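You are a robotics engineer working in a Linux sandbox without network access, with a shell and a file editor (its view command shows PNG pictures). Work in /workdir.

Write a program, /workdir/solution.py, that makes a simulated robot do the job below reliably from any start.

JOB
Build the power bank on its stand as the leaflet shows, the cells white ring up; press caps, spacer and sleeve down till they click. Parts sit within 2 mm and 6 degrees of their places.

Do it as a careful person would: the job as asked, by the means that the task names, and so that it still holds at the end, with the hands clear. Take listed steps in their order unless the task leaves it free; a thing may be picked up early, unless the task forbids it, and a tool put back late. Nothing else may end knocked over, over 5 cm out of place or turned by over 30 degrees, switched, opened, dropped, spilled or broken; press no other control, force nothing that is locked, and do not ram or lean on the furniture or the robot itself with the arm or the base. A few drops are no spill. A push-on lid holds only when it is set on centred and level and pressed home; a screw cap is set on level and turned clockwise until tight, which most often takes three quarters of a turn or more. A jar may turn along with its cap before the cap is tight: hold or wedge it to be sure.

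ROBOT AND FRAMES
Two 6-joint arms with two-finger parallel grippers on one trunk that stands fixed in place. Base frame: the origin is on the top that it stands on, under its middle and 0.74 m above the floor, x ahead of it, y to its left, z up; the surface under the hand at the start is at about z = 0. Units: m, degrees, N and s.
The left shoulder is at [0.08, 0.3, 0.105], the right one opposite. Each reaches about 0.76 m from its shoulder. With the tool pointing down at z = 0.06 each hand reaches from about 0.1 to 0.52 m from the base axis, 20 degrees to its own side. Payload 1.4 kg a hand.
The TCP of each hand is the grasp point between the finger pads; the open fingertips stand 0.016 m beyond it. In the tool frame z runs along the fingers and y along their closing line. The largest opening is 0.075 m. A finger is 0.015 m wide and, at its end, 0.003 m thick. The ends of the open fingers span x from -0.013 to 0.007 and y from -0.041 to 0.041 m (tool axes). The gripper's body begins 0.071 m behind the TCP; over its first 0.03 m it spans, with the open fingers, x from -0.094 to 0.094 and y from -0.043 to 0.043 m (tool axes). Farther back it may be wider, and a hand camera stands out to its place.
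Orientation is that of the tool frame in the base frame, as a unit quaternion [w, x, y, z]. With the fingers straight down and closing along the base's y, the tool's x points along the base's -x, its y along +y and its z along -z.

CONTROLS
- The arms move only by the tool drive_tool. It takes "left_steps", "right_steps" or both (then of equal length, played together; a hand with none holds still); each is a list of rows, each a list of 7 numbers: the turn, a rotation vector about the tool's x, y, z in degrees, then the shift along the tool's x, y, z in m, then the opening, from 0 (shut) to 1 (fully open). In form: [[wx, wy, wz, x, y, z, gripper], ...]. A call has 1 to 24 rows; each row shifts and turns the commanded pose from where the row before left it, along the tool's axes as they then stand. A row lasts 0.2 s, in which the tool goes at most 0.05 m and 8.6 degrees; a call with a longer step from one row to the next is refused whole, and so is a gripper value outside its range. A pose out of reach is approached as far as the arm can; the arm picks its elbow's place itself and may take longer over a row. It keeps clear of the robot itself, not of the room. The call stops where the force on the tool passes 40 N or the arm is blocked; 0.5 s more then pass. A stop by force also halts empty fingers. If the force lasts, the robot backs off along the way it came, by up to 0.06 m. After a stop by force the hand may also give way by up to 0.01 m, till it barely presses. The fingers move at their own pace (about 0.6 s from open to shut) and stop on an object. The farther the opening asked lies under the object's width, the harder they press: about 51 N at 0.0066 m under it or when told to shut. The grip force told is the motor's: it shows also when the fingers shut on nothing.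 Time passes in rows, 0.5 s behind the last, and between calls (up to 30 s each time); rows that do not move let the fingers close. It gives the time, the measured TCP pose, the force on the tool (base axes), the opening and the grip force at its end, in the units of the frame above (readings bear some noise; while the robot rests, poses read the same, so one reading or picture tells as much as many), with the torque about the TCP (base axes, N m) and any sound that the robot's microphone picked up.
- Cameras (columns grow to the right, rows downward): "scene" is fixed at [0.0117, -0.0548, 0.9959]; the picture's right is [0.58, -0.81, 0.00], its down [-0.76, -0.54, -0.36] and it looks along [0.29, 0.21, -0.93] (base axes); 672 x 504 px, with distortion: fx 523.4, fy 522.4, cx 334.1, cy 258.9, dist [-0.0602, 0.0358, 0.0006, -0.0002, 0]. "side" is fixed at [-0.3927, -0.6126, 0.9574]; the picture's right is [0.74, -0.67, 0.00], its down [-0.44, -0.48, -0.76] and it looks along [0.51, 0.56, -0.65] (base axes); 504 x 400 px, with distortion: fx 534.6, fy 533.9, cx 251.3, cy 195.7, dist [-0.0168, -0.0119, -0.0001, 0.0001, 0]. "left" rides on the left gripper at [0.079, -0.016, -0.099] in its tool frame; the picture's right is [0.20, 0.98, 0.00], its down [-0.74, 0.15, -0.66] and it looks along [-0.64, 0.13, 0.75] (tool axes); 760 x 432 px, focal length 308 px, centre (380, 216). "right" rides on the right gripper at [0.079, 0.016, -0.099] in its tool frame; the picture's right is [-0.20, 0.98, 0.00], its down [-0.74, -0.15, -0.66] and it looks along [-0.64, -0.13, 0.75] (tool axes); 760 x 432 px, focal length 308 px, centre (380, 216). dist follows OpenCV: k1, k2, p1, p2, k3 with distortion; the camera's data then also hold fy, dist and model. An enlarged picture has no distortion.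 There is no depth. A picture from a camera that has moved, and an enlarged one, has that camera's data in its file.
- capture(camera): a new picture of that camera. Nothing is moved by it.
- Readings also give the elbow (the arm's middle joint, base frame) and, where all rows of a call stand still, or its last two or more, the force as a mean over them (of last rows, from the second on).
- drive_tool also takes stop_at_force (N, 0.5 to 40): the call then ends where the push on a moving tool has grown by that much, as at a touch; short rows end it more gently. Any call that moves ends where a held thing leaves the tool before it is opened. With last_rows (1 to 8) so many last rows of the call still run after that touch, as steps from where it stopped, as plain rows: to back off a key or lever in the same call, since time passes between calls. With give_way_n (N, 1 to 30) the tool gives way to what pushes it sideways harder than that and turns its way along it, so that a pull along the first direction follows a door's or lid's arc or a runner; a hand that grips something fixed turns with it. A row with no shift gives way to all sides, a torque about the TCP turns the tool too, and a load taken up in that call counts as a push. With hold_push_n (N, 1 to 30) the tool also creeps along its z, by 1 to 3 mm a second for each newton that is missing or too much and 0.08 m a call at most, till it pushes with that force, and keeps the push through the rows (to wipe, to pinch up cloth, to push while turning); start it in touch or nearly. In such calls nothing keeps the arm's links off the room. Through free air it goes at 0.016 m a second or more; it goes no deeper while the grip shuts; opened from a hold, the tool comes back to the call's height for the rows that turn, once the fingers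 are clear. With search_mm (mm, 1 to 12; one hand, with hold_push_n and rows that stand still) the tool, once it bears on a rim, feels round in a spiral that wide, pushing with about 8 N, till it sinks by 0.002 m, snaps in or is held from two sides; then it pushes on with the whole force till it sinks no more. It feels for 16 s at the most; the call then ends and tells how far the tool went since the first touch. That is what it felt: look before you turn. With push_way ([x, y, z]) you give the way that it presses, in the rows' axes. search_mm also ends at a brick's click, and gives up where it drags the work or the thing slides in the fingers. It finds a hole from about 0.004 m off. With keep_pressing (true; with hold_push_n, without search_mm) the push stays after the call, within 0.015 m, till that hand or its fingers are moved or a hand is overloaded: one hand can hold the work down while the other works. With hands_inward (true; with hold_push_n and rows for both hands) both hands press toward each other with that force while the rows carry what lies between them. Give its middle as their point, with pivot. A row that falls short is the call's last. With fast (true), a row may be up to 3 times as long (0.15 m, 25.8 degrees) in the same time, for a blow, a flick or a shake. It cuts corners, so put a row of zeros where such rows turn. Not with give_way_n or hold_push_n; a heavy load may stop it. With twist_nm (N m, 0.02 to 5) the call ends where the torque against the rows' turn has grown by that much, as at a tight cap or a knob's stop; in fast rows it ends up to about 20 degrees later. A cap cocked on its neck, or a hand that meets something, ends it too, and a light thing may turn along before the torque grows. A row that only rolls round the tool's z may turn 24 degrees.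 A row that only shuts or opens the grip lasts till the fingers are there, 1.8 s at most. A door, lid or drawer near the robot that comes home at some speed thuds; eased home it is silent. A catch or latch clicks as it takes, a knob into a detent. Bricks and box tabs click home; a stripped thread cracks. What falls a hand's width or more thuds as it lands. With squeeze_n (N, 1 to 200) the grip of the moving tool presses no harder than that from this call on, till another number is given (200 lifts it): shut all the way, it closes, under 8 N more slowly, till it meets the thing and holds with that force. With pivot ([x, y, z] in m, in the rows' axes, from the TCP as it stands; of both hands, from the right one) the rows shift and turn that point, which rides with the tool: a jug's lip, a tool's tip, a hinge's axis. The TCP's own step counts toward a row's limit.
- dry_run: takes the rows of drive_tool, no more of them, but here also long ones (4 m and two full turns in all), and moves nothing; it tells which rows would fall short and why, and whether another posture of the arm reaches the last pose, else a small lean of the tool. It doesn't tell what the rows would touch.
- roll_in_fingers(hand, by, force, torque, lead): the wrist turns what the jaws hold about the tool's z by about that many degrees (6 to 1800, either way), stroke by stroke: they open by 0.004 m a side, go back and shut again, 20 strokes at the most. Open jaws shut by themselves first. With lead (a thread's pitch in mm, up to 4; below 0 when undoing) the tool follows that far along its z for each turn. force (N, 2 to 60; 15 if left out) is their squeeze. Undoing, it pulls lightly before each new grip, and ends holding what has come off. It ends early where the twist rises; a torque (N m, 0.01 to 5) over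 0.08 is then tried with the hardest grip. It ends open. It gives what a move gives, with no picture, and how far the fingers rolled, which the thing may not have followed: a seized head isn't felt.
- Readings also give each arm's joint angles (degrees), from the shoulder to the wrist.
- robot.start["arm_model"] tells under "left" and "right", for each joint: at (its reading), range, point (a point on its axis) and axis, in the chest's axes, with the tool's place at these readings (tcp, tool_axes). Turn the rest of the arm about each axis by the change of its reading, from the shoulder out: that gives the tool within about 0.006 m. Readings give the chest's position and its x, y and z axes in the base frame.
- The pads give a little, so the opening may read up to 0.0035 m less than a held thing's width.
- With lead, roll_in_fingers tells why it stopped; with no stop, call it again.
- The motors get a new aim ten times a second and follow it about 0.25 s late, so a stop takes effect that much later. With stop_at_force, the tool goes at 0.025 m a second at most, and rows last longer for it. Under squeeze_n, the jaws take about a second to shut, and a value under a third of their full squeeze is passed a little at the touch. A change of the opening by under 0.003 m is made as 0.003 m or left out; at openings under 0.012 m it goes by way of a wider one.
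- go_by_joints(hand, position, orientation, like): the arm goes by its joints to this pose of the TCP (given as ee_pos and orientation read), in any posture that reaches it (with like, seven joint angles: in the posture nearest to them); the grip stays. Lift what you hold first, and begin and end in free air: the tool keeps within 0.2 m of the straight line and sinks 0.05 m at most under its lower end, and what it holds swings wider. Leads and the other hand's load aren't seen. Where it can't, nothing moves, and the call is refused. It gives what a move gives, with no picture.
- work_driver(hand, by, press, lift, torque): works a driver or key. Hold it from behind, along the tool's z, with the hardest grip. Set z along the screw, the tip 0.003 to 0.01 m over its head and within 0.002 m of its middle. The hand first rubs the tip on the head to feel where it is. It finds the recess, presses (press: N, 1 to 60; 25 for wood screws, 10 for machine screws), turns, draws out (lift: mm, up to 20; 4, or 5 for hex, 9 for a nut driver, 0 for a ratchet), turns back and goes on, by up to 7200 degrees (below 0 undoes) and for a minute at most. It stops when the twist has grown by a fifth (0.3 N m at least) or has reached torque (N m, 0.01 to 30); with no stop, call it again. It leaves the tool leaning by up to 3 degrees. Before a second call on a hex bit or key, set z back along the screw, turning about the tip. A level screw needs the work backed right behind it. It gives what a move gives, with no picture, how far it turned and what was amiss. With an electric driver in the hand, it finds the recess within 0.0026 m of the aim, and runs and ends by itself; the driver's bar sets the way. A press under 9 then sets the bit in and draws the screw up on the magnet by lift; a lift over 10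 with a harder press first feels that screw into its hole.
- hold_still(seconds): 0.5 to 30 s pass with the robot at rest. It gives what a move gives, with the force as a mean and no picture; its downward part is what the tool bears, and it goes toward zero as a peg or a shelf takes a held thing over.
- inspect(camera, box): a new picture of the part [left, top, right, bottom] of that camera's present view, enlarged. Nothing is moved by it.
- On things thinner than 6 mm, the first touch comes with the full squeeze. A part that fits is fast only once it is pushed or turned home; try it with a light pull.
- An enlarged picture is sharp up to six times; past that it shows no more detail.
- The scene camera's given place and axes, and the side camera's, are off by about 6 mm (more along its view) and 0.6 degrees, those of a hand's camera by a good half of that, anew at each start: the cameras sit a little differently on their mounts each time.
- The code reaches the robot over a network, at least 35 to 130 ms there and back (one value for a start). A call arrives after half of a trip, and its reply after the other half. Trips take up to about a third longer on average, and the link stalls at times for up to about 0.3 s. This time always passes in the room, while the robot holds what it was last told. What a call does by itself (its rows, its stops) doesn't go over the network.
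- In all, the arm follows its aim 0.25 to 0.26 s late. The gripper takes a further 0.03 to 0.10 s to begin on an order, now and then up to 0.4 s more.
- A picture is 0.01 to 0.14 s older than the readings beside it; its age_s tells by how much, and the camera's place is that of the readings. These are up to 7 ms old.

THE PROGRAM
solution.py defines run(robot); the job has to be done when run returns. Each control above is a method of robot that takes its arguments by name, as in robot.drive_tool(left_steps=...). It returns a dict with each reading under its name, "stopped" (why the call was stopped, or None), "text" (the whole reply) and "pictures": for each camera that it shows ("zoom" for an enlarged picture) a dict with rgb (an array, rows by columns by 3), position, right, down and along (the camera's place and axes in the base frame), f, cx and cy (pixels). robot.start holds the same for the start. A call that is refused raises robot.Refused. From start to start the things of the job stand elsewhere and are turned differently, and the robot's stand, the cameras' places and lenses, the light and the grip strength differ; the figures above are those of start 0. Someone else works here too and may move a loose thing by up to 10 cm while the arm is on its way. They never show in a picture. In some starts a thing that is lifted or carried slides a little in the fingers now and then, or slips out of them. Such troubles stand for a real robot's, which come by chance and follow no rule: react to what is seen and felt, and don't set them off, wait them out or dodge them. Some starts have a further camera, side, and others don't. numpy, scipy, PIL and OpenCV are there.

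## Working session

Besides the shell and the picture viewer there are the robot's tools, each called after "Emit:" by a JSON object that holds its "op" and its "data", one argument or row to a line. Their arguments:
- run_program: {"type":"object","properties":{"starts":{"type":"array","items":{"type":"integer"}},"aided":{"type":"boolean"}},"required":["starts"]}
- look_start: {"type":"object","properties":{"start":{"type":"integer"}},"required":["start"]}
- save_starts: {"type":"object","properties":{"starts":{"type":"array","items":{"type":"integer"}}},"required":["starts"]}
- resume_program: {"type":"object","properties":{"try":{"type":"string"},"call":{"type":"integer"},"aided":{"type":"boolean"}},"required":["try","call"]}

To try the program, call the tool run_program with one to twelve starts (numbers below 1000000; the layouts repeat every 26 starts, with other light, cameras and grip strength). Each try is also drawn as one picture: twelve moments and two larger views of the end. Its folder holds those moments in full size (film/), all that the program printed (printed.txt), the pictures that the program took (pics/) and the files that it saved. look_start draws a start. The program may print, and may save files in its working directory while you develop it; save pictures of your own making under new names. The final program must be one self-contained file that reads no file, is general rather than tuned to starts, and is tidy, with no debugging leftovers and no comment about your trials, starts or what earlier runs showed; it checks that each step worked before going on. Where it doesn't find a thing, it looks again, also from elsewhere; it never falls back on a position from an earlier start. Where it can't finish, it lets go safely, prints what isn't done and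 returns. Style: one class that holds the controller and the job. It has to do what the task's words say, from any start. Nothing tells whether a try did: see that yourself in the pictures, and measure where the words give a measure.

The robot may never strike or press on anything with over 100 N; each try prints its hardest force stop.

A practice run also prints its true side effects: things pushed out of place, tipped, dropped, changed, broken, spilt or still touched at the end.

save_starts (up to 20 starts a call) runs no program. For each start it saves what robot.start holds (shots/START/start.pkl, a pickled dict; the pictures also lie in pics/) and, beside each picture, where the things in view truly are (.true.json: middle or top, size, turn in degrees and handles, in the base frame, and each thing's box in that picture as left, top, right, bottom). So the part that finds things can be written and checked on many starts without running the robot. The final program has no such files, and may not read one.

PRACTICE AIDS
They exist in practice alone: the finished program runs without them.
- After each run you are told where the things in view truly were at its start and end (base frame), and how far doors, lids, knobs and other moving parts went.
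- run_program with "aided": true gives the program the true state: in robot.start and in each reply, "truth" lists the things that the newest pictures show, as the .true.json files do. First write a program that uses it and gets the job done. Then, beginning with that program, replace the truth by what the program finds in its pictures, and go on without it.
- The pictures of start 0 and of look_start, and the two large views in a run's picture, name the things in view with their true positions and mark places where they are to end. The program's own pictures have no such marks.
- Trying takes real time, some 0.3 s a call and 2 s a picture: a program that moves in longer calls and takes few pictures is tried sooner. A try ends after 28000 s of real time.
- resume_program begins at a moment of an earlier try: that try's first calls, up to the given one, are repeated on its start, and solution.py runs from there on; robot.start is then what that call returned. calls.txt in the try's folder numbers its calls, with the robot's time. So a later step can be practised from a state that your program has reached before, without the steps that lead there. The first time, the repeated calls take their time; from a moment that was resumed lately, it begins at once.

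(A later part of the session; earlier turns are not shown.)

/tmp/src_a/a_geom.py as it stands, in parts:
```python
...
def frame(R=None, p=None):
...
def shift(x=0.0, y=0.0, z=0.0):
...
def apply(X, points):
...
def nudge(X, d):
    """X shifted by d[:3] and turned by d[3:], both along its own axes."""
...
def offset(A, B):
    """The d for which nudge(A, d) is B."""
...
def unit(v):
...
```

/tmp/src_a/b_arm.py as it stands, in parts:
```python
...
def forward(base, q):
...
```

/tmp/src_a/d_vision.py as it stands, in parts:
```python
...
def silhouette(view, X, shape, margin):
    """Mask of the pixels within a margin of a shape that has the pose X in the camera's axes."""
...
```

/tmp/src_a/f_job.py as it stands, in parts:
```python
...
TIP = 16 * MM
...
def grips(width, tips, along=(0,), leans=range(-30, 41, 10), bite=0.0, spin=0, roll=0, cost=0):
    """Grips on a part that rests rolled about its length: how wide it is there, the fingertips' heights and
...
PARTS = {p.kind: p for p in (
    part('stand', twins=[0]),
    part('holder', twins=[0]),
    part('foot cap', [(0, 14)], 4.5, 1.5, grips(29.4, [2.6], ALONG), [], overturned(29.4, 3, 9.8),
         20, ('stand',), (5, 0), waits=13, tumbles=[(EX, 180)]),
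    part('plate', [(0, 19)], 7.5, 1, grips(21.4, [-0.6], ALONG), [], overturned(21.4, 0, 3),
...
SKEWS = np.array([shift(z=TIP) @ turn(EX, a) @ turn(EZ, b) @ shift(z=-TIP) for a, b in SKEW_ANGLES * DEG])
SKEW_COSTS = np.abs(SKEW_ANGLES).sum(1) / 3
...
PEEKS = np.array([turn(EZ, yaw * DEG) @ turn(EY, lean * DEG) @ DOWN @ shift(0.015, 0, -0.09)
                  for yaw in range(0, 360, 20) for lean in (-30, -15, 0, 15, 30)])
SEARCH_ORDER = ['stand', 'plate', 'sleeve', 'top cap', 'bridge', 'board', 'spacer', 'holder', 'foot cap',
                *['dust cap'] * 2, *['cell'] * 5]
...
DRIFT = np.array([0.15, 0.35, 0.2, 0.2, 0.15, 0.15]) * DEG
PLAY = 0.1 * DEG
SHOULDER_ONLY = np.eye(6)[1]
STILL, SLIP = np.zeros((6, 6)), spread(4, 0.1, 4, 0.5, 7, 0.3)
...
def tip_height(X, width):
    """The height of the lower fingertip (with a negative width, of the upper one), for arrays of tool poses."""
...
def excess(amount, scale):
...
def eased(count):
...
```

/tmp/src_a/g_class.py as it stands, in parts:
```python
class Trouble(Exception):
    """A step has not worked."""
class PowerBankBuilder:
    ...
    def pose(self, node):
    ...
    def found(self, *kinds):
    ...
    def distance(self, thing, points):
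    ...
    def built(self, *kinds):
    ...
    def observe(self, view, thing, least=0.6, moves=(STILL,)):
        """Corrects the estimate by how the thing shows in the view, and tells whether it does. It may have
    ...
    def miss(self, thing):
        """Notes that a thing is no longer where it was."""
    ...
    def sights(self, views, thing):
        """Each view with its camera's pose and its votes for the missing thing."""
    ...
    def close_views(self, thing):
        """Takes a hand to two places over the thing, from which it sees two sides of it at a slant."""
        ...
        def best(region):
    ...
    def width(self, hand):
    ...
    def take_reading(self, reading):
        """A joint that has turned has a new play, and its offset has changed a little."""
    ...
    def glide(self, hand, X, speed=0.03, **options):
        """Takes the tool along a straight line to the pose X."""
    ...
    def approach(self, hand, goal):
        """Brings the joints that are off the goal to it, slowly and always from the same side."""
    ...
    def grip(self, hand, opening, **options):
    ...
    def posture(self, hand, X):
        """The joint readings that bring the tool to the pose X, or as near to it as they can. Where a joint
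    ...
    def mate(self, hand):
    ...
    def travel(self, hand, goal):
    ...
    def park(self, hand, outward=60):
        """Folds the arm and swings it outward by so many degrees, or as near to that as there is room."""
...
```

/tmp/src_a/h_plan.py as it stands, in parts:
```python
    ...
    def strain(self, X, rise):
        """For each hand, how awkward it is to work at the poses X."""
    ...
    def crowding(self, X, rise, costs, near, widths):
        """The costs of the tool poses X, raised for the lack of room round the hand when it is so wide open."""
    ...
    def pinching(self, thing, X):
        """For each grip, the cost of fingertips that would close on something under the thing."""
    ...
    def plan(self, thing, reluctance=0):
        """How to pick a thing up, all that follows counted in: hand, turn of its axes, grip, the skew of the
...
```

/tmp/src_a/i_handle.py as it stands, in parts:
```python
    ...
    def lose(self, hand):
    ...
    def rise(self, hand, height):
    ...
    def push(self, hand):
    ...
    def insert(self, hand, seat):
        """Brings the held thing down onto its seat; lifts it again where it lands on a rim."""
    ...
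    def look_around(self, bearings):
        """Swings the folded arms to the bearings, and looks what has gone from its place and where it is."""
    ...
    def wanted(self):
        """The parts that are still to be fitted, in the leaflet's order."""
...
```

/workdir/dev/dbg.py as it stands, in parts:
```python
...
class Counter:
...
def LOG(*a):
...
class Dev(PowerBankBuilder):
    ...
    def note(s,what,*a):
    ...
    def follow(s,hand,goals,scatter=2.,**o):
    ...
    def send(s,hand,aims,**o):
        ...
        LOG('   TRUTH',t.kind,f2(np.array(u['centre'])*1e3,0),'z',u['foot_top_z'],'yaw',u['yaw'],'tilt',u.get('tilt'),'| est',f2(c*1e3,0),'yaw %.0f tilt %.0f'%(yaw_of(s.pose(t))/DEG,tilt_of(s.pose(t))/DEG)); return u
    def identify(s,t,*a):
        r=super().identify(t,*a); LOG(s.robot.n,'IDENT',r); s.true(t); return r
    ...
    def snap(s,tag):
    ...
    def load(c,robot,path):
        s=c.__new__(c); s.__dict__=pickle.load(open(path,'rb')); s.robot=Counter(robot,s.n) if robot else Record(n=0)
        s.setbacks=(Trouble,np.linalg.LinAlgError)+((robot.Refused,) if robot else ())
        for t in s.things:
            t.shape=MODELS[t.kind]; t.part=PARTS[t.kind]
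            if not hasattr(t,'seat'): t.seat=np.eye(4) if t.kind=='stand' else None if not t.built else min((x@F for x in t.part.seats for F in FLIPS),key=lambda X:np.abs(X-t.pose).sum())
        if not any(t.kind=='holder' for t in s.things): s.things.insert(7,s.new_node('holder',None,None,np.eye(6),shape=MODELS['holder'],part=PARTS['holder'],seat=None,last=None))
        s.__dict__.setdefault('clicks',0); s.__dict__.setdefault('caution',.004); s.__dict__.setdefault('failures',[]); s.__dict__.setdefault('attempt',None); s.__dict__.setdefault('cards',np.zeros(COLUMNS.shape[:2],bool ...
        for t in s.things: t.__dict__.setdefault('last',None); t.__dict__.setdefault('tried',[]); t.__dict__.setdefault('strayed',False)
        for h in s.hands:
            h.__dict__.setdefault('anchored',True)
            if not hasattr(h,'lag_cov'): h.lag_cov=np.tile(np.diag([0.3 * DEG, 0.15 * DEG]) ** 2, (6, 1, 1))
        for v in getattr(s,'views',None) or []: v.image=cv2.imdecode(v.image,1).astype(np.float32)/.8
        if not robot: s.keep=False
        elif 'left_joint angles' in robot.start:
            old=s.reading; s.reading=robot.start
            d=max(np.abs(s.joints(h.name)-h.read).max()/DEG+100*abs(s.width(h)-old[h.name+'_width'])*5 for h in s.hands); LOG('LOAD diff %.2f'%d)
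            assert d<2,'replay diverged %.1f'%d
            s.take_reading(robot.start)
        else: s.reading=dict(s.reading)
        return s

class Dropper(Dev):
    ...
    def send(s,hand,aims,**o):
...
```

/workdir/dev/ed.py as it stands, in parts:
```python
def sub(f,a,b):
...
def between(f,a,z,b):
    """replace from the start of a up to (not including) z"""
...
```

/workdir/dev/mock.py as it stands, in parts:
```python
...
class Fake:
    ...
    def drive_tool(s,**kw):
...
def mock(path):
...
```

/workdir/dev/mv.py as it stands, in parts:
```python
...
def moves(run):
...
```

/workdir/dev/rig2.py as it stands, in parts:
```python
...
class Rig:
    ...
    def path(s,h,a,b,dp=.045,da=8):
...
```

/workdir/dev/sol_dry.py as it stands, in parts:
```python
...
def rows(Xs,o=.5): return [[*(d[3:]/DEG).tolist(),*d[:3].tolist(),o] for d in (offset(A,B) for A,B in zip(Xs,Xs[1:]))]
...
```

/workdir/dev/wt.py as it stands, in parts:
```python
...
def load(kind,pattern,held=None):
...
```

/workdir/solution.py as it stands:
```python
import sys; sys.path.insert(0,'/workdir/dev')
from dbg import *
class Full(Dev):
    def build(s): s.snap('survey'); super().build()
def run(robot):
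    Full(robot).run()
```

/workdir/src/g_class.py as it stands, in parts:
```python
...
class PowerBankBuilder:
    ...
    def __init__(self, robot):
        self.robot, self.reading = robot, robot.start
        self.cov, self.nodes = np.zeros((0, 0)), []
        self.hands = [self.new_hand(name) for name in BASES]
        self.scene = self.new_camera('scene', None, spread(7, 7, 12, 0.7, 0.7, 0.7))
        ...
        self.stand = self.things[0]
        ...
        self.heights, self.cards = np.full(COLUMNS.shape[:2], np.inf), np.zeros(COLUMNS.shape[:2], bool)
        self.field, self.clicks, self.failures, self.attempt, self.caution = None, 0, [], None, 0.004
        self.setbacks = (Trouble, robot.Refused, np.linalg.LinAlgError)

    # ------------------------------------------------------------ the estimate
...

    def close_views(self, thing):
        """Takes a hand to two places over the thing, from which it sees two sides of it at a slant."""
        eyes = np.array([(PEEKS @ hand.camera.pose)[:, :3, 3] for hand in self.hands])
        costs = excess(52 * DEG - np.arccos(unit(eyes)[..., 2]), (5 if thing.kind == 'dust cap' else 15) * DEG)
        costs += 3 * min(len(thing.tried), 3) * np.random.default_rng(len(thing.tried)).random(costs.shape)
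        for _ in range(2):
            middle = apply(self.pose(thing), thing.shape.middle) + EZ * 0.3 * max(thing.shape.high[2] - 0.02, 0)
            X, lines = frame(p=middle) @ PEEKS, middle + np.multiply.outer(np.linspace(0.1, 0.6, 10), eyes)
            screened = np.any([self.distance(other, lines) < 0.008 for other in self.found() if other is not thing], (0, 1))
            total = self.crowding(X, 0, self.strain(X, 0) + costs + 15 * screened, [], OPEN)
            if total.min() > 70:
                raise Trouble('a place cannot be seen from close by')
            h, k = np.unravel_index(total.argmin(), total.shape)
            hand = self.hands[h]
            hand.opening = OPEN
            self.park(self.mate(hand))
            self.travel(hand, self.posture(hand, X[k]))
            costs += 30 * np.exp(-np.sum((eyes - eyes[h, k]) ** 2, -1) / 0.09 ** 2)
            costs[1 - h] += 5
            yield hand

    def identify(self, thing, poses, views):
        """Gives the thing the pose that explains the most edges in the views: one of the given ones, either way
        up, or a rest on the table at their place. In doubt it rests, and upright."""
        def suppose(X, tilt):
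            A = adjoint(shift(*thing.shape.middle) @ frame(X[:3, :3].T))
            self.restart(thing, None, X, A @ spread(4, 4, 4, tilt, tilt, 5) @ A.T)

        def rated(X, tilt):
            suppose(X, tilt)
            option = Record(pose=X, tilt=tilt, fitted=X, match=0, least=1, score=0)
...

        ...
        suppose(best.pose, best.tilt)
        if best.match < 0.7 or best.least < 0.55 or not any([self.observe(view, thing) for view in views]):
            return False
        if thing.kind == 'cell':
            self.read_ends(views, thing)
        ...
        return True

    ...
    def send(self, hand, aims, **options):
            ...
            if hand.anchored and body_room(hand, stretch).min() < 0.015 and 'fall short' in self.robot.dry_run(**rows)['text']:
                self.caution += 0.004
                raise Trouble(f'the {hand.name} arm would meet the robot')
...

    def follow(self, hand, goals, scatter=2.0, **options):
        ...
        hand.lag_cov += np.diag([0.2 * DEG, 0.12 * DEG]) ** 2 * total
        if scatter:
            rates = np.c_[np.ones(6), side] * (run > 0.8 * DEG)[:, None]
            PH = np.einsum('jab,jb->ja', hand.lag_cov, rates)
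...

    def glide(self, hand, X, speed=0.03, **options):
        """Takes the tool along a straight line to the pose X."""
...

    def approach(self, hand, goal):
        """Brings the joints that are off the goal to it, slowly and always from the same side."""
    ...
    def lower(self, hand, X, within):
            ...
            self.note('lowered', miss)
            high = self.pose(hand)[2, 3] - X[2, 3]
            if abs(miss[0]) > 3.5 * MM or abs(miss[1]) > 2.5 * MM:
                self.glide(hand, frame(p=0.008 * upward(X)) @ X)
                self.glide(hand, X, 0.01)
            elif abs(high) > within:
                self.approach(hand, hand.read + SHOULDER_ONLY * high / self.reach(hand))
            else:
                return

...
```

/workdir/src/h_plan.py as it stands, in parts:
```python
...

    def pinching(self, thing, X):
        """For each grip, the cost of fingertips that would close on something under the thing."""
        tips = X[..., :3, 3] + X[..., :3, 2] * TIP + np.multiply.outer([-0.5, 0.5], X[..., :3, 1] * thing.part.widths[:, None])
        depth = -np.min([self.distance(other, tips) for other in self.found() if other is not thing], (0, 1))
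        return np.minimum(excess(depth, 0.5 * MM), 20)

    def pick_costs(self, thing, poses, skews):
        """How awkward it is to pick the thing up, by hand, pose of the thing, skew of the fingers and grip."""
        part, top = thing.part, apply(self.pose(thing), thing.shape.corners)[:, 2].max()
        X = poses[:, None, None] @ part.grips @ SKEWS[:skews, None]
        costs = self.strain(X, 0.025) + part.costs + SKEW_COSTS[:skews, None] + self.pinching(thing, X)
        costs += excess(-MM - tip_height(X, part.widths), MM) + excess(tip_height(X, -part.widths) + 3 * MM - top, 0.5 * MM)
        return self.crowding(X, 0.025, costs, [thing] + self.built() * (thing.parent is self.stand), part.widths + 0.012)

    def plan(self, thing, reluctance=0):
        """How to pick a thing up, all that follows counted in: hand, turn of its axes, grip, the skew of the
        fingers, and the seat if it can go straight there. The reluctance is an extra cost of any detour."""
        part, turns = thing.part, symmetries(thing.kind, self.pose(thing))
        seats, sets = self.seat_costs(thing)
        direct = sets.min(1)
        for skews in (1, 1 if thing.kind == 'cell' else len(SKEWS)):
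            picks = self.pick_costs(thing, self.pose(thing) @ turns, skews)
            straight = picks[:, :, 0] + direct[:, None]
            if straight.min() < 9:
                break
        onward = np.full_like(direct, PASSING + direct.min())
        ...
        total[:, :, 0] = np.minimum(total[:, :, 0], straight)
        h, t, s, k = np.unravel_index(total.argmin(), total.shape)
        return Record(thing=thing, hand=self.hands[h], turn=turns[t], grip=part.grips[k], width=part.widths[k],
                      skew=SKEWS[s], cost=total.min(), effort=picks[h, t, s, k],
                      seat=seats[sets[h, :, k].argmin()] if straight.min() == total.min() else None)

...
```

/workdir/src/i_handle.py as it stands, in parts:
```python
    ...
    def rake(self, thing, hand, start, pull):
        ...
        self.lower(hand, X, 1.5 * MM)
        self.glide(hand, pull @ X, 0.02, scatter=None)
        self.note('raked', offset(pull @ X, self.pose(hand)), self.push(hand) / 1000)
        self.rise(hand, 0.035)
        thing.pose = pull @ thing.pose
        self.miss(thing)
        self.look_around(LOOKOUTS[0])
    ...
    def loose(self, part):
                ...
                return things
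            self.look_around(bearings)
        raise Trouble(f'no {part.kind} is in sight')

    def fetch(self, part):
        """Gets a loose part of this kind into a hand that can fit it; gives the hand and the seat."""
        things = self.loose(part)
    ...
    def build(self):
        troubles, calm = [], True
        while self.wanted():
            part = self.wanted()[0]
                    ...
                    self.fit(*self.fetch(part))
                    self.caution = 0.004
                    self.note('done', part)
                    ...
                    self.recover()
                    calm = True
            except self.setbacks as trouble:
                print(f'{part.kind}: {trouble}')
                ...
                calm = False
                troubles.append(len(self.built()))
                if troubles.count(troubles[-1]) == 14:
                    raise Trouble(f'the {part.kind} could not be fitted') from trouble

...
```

```bash
cd /workdir; python3 - <<'E'
import sys; sys.path.insert(0,'dev')
from ed import *
# --- close views
between('g',"    def close_views(self, thing):","    def identify(",'''    def close_views(self, thing):
        """Takes a hand to two places over the thing, from which it sees two sides of it at a slant."""
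        eyes = np.array([(PEEKS @ hand.camera.pose)[:, :3, 3] for hand in self.hands])
        costs = excess(52 * DEG - np.arccos(unit(eyes)[..., 2]), (5 if thing.kind == 'dust cap' else 15) * DEG)
        costs += 3 * min(len(thing.tried), 3) * np.random.default_rng(len(thing.tried)).random(costs.shape)
        seen = 0
        for _ in range(6):
            middle = apply(self.pose(thing), thing.shape.middle) + EZ * 0.3 * max(thing.shape.high[2] - 0.02, 0)
            X, lines = frame(p=middle) @ PEEKS, middle + np.multiply.outer(np.linspace(0.1, 0.6, 10), eyes)
            screened = np.any([self.distance(other, lines) < 0.008 for other in self.found() if other is not thing], (0, 1))
            total = self.crowding(X, 0, self.strain(X, 0) + costs + 15 * screened, [], OPEN)
            if total.min() > 70 or seen == 2:
                break
            h, k = np.unravel_index(total.argmin(), total.shape)
            hand, alike = self.hands[h], np.exp(-np.sum((eyes - eyes[h, k]) ** 2, -1) / 0.09 ** 2)
            hand.opening = OPEN
            self.park(self.mate(hand))
            try:
                self.travel(hand, self.posture(hand, X[k]))
            except Trouble:
                costs[h] += 30 * alike[h] ** 4
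                continue
            costs += 30 * alike
            costs[1 - h] += 5
            seen += 1
            yield hand
        if not seen:
            raise Trouble('a place cannot be seen from close by')

''')
sub('g',"""        if best.match < 0.7 or best.least < 0.55 or not any([self.observe(view, thing) for view in views]):
            return False
""","""        tinted = any(np.sum(votes[silhouette(view, inv(eye) @ best.fitted, thing.shape, 0)] - 0.4) > 0
                     for view, eye, votes in self.sights(views, thing))
        if best.match < 0.7 or best.least < 0.55 or not tinted or not any([self.observe(view, thing) for view in views]):
            return False
""")
# --- lowering
sub('g',"""            high = self.pose(hand)[2, 3] - X[2, 3]
            if abs(miss[0])""","""            high = self.pose(hand)[2, 3] - X[2, 3]
            if self.push(hand) > TOUCH:
                if high < 4 * MM:
                    return
                self.send(hand, [hand.read + hand.sag])
                self.rise(hand, 0.02)
                raise Trouble(f'the {hand.name} fingers have landed on something')
            if abs(miss[0])""")
sub('g',"""        if scatter:
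            rates = np.c_""","""        if scatter and self.push(hand) < TOUCH:
            rates = np.c_""")
sub('f',"PLAY = 0.1 * DEG\n","PLAY, TOUCH = 0.1 * DEG, 6.5\n")
between('g',"    def glide(","    def approach(",'''    def glide(self, hand, X, speed=0.03, start=None, **options):
        """Takes the tool along a straight line to the pose X, from where it is or else from the given start."""
        start = self.pose(hand) if start is None else start
        d = offset(start, X)
        count = int(max(np.linalg.norm(d[:3]), 0.15 * np.linalg.norm(d[3:])) / speed / 0.2) + 3
        self.follow(hand, [self.posture(hand, nudge(start, t * d)) for t in eased(count)], **options)

''')
# --- grips
between('h',"    def pinching(","    def plan(",'''    def pinching(self, thing, X):
        """For each grip, the cost of fingertips that would close on something under the thing, or come down on it."""
        def depth(widths, back):
            tips = X[..., :3, 3] + X[..., :3, 2] * (TIP - back) + np.multiply.outer([-0.5, 0.5], X[..., :3, 1] * widths[:, None])
            return -np.min([self.distance(other, tips) for other in self.found() if other is not thing], (0, 1))

        closed, opened = depth(thing.part.widths, 0), depth(thing.part.widths + 0.021, 4 * MM)
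        return np.minimum(excess(closed, 0.5 * MM), 20) + np.minimum(excess(opened, 0.5 * MM), 30)

    def pick_costs(self, thing, poses, skews):
        """How awkward it is to pick the thing up, by hand, pose of the thing, skew of the fingers and grip.
        A thin edge that lies right on the table only stays in the fingers when it is taken at its middle."""
        part, top = thing.part, apply(self.pose(thing), thing.shape.corners)[:, 2].max()
        X = poses[:, None, None] @ part.grips @ SKEWS[:skews, None]
        costs = self.strain(X, 0.025) + part.costs + SKEW_COSTS[:skews, None] + self.pinching(thing, X)
        costs += excess(-MM - tip_height(X, part.widths), MM) + excess(tip_height(X, -part.widths) + 3 * MM - top, 0.5 * MM)
        if self.flush(thing) and self.pose(thing)[2, 2] > 0.7:
            costs += (part.widths > 0.015) * (10 * part.costs + (X[..., 2, 0] / 0.15) ** 2)
        return self.crowding(X, 0.025, costs, [thing] + self.built() * (thing.parent is self.stand), part.widths + 0.014)

    def flush(self, thing):
        """Whether a thing's edge hardly stands up from the table."""
        return apply(self.pose(thing), thing.shape.bodies[0][0])[:, 2].max() < 4.5 * MM and thing.shape.high[0] > 0.02

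''')
sub('h',"""        h, t, s, k = np.unravel_index(total.argmin(), total.shape)
        return Record(thing=thing, hand=self.hands[h], turn=turns[t], grip=part.grips[k], width=part.widths[k],
                      skew=SKEWS[s], cost=total.min(), effort=picks[h, t, s, k],""",
"""        h, t, s, k = np.unravel_index(total.argmin(), total.shape)
        fumbles = sum(self.distance(thing, X[:3, 3]) < 0.025 for _, X in self.failures)
        return Record(thing=thing, hand=self.hands[h], turn=turns[t], grip=part.grips[k], width=part.widths[k],
                      skew=SKEWS[s], cost=total.min(), effort=picks[h, t, s, k] + 6 * fumbles,""")
sub('i',"""        self.glide(hand, pull @ X, 0.02, scatter=None)
        self.note('raked'""","""        X = shift(z=-5 * MM * self.flush(thing)) @ X
        self.glide(hand, pull @ X, 0.02, X, scatter=None)
        self.note('raked'""")
sub('i',"""        self.rise(hand, 0.035)
        thing.pose = pull @ thing.pose
""","""        self.rise(hand, 0.035)
        thing.pose, self.caution = pull @ thing.pose, CAUTION
""")
sub('g',"self.caution = None, 0, [], None, 0.004","self.caution = None, 0, [], None, CAUTION")
sub('g',"self.caution += 0.004","self.caution = min(self.caution + CAUTION, 4 * CAUTION)")
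sub('i',"self.caution = 0.004","self.caution = CAUTION")
sub('f',"PLAY, TOUCH = 0.1 * DEG, 6.5\n","PLAY, TOUCH, CAUTION = 0.1 * DEG, 6.5, 4 * MM\n")
# --- searching
sub('i',"""            self.look_around(bearings)
        raise Trouble(f'no {part.kind} is in sight')""","""            self.look_around(bearings)
        for thing in self.things:
            thing.tried = []
        self.troubles[len(self.built())] += 3
        raise Trouble(f'no {part.kind} is in sight')""")
sub('i',"        troubles, calm = [], True\n","        calm = True\n")
sub('i',"""                troubles.append(len(self.built()))
                if troubles.count(troubles[-1]) == 14:
""","""                self.troubles[len(self.built())] += 1
                if self.troubles.max() >= 16:
""")
sub('g',"        self.setbacks = (Trouble, robot.Refused, np.linalg.LinAlgError)\n","        self.troubles = np.zeros(len(self.things), int)\n        self.setbacks = (Trouble, robot.Refused, np.linalg.LinAlgError)\n")
E
sed -i "s/s.__dict__.setdefault('clicks',0);/s.__dict__.setdefault('clicks',0); s.__dict__.setdefault('troubles',np.zeros(16,int));/" dev/dbg.py; grep -n "SEARCH_ORDER" src/f_job.py; python3 -c "
import sys; sys.path.insert(0,'dev')
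from lib import *
print(len(SEARCH_ORDER), 1+sum(len(p.seats) for p in PARTS.values()))"
```

```text
87:SEARCH_ORDER = ['stand', 'plate', 'sleeve', 'top cap', 'bridge', 'board', 'spacer', 'holder', 'foot cap',
16 15
```

```bash
cd /workdir; cat > /tmp/dr.py <<'E'
import glob,pickle,numpy as np
for f in sorted(glob.glob('runs/0[45]*/moves.pkl')):
    t0=None
    with open(f,'rb') as h:
        while True:
            try: m=pickle.load(h)
            except EOFError: break
            if 'close_on' in m['who'] or 'hook' in m['who']: t0=m['t']
            if m['stop'] and 'left the tool' in m['stop']: print(f.split('/')[1].replace('_start','s'),m['held'],'%.1f'%(m['t']-t0),[w for w in m['who'] if w not in('follow','move','send','glide')][:2],end=' | ')
E
python3 /tmp/dr.py
```

```text
Traceback (most recent call last):
  File "/tmp/dr.py", line 9, in <module>
    if m['stop'] and 'left the tool' in m['stop']: print(f.split('/')[1].replace('_start','s'),m['held'],'%.1f'%(m['t']-t0),[w for w in m['who'] if w not in('follow','move','send','glide')][:2],end=' | ')
                                                                                                                 ~~~~~~^~~
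TypeError: unsupported operand type(s) for -: 'float' and 'NoneType'
```

```bash
cd /workdir; sed -i 's/t0=None/t0=0/' /tmp/dr.py; python3 /tmp/dr.py
```

```text
040s3 None 184.8 [] | 040s8 None 96.7 [] | 044s5 None 1.8 [] | 045s5 None 6.7 [] | 045s5 None 8.9 [] | 046s19 None 4.4 ['travel'] | 046s20 None 6.5 ['travel'] | 046s20 None 6.2 ['travel'] | 046s20 None 6.1 ['travel'] | 046s20 None 5.3 ['travel'] | 046s22 None 4.8 ['travel'] | 046s22 None 1.5 ['rise'] | 048s42 None 2.1 ['rise'] | 048s44 None 2.5 ['rise'] | 048s44 None 1.7 ['rise'] | 048s54 None 1.8 ['rise'] | 048s57 None 4.2 ['travel'] | 048s62 None 2.5 ['rise'] | 050s57 None 11.4 [] | 053s61 None 2.4 ['rise'] | 053s64 None 11.2 ['approach', 'align'] | 053s64 None 6.6 ['travel'] | 053s66 None 5.4 ['travel'] | 053s66 None 7.6 ['travel'] | 053s66 None 1.7 ['rise'] | 053s66 None 1.8 ['rise'] | 053s66 None 1.8 ['rise'] | 053s66 None 1.9 ['rise'] | 053s66 None 2.1 ['rise'] | 053s66 None 1.4 ['rise'] | 053s67 None 1.8 ['rise'] | 053s71 None 3.9 ['travel'] | 053s71 None 11.4 ['approach', 'align'] | 053s71 None 4.2 ['travel'] | 053s77 None 15.5 ['approach', 'align'] | 053s77 None 4.1 ['travel'] | 
```

```bash
cd /workdir; cat >> dev/dbg.py <<'E'

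class Camp(Dev):
    """full build in which the fingers open by chance on a carry"""
    p=.3; where=None; rng=np.random.default_rng(); last_drop=None
    def take(s,hand,thing,*a):
        super().take(hand,thing,*a)
        p=s.p*(.5 if thing.kind=='cell' else 1)*(.3 if s.last_drop is thing else 1)
        s.where=s.rng.choice(['rise','travel','align'],p=[.2,.55,.25]) if s.rng.random()<p else None
    def send(s,hand,aims,**o):
        who=[sys._getframe(k).f_code.co_name for k in (1,2,3,4)]
        if hand.held and s.where in who and (s.where!='rise' or 'pick' in who):
            k=s.rng.integers(min(3,len(aims)-1),len(aims)); rows=[]; keep=hand.opening; s.where=None; s.last_drop=hand.held
            X=forward(hand.base,np.array([hand.aim]+list(aims[:k+2])))
            for j,(A,B) in enumerate(zip(X,X[1:])):
                d=offset(A,B); rows.append([*(d[3:]/DEG).tolist(),*d[:3].tolist(),(keep if j<k-1 else s.width(hand)+.004)/.075])
            for f in range(0,len(rows),24): s.take_reading(s.robot.drive_tool(**{hand.name+'_steps':rows[f:f+24]}))
            hand.aim=aims[:k+2][-1]; hand.opening=s.width(hand); LOG(s.robot.n,'INJECT',hand.held.kind,who[2:],k,len(aims))
            s.reading=dict(s.reading,text='left the tool'); s.lose(hand); raise Trouble('injected drop')
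        return super().send(hand,aims,**o)
    def build(s):
        s.snap('survey'); s.troubles+=6; super().build()
E
cat > dev/sol_camp.py <<'E'
import sys; sys.path.insert(0,'/workdir/dev')
from dbg import *
def run(robot):
    Camp(robot).run()
E
cp dev/sol_camp.py solution.py; export OMP_NUM_THREADS=1; cat > /tmp/t4.py <<'E'
import sys; sys.path.insert(0,'dev')
from mock import *
import time
for r in ('053_start66','053_start64'):
    b=mock('runs/%s/state_survey.pkl'%r); t=time.time(); b.build(); print(r,b.wanted(),b.robot.n,time.time()-t)
E
python3 /tmp/t4.py; grep PLAN /tmp/mock.log | cut -c1-120 | head -16
```

```text
053_start66 [] 330 9.152255296707153
053_start64 [] 317 8.279593706130981
0 PLAN foot cap [230 382 13] tilt 0 left w29 skew [0 0] tip [0 0 3] lean -0 roll 0 cost 0.1 seat 0/1
27 PLAN plate [286 373 13] tilt 0 left w21 skew [0 0] tip [0 0 -1] lean 0 roll -0 cost 0.1 seat 0/1
44 PLAN spacer [126 -192 0] tilt 0 right w22 skew [0 0] tip [32 0 10] lean 0 roll -0 cost 12.2 aside
62 PLAN spacer [170 -110 0] tilt 0 left w22 skew [0 0] tip [0 0 10] lean 0 roll 0 cost 0.7 seat 0/1
80 PLAN cell [163 -4 0] tilt 0 left w18 skew [0 0] tip [0 0 50] lean 0 roll 0 cost 0.0 seat 42/1
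100 PLAN cell [165 37 0] tilt 0 left w18 skew [0 0] tip [0 0 50] lean 0 roll -0 cost 0.0 seat 21/1
118 PLAN cell [258 216 0] tilt 0 left w18 skew [0 0] tip [0 0 50] lean 0 roll 0 cost 0.1 seat 0/1
136 PLAN cell [113 149 0] tilt 0 left w18 skew [0 0] tip [0 0 50] lean 0 roll -0 cost 0.1 seat -21/1
156 PLAN cell [259 -89 -0] tilt 0 left w18 skew [0 0] tip [0 0 50] lean 0 roll -0 cost 1.1 seat -42/1
178 PLAN bridge [213 125 -0] tilt 0 left w25 skew [0 0] tip [0 0 3] lean 0 roll 0 cost 0.1 seat 0/1
195 PLAN board [395 354 13] tilt 0 left w18 skew [0 0] tip [0 0 -2] lean 0 roll 0 cost 0.1 seat 0/1
233 PLAN sleeve [170 -20 0] tilt 0 left w29 skew [0 0] tip [0 0 34] lean 20 roll 0 cost 2.6 seat 0/-1
254 PLAN top cap [246 -25 0] tilt 0 left w29 skew [0 0] tip [0 0 4] lean 10 roll -0 cost 1.0 seat 0/-1
279 PLAN dust cap [84 -106 0] tilt 0 left w12 skew [0 0] tip [0 0 6] lean -10 roll -0 cost 0.9 seat -26/1
305 PLAN dust cap [83 69 0] tilt 0 left w12 skew [0 0] tip [0 0 6] lean -20 roll 0 cost 1.8 seat 26/1
0 PLAN foot cap [226 235 13] tilt 0 left w29 skew [0 0] tip [0 0 3] lean 0 roll 0 cost 0.0 seat 0/-1
```

```bash
cd /workdir; export OMP_NUM_THREADS=1; cat > dev/mall.py <<'E'
from mock import *
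import collections
seen={}
for p in sorted(glob.glob('runs/0[45]*/state_survey.pkl')): seen[int(p.split('start')[1].split('/')[0])%26]=p
for k in sorted(seen)[int(sys.argv[1])::2]:
    b=mock(seen[k]); N=collections.Counter(); note=b.note; C=[]
    def n(w,*a):
        N[w]+=1; note(w,*a)
        if w=='plan' and a[0].effort>10: C.append('%s %.0f'%(a[0].thing.kind,a[0].effort))
    b.note=n
    try: b.build()
    except Exception as e: print(k,repr(e)[:80])
    print(k,seen[k].split('/')[1],b.robot.n,{w:N[w] for w in('plan','WAYOUT','TROUBLE','meeting') if N[w]},C,flush=True)
E
(python3 dev/mall.py 0 > /tmp/m0.txt 2>&1 & python3 dev/mall.py 1 > /tmp/m1.txt 2>&1; wait); sort -n /tmp/m0.txt /tmp/m1.txt | cut -c1-150
```

```text
0 048_start52 305 {'plan': 15} ['bridge 11']
cell: the cell does not go in
cell: the left arm has no clear way
top cap: the left arm was stopped: out of reach
1 048_start53 334 {'plan': 14} []
2 048_start54 386 {'plan': 16} []
3 048_start55 296 {'plan': 14} []
4 053_start56 320 {'plan': 15} []
5 052_start83 304 {'plan': 14, 'WAYOUT': 1} ['dust cap 29']
5 AttributeError("'Fake' object has no attribute 'capture'")
6 048_start58 338 {'plan': 14} []
7 053_start59 307 {'plan': 15} []
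8 049_start8 319 {'plan': 14} []
9 053_start61 87 {'plan': 5, 'TROUBLE': 1} []
9 AttributeError("'Fake' object has no attribute 'capture'")
10 048_start62 299 {'plan': 14} []
11 048_start63 321 {'plan': 14} []
12 053_start64 317 {'plan': 14} []
13 053_start65 162 {'plan': 8} []
13 AttributeError("'Fake' object has no attribute 'capture'")
14 053_start66 330 {'plan': 15} []
15 053_start67 254 {'plan': 12, 'TROUBLE': 1} []
15 AttributeError("'Fake' object has no attribute 'capture'")
16 048_start42 316 {'plan': 14} []
18 048_start44 353 {'plan': 15} []
19 053_start71 158 {'plan': 8} []
19 AttributeError("'Fake' object has no attribute 'capture'")
20 053_start72 317 {'plan': 14} []
21 053_start73 307 {'plan': 15} []
22 053_start74 192 {'plan': 8, 'TROUBLE': 1} []
22 AttributeError("'Fake' object has no attribute 'capture'")
23 048_start49 323 {'plan': 16} []
24 046_start24 339 {'plan': 16} []
25 053_start77 337 {'plan': 15} []
```

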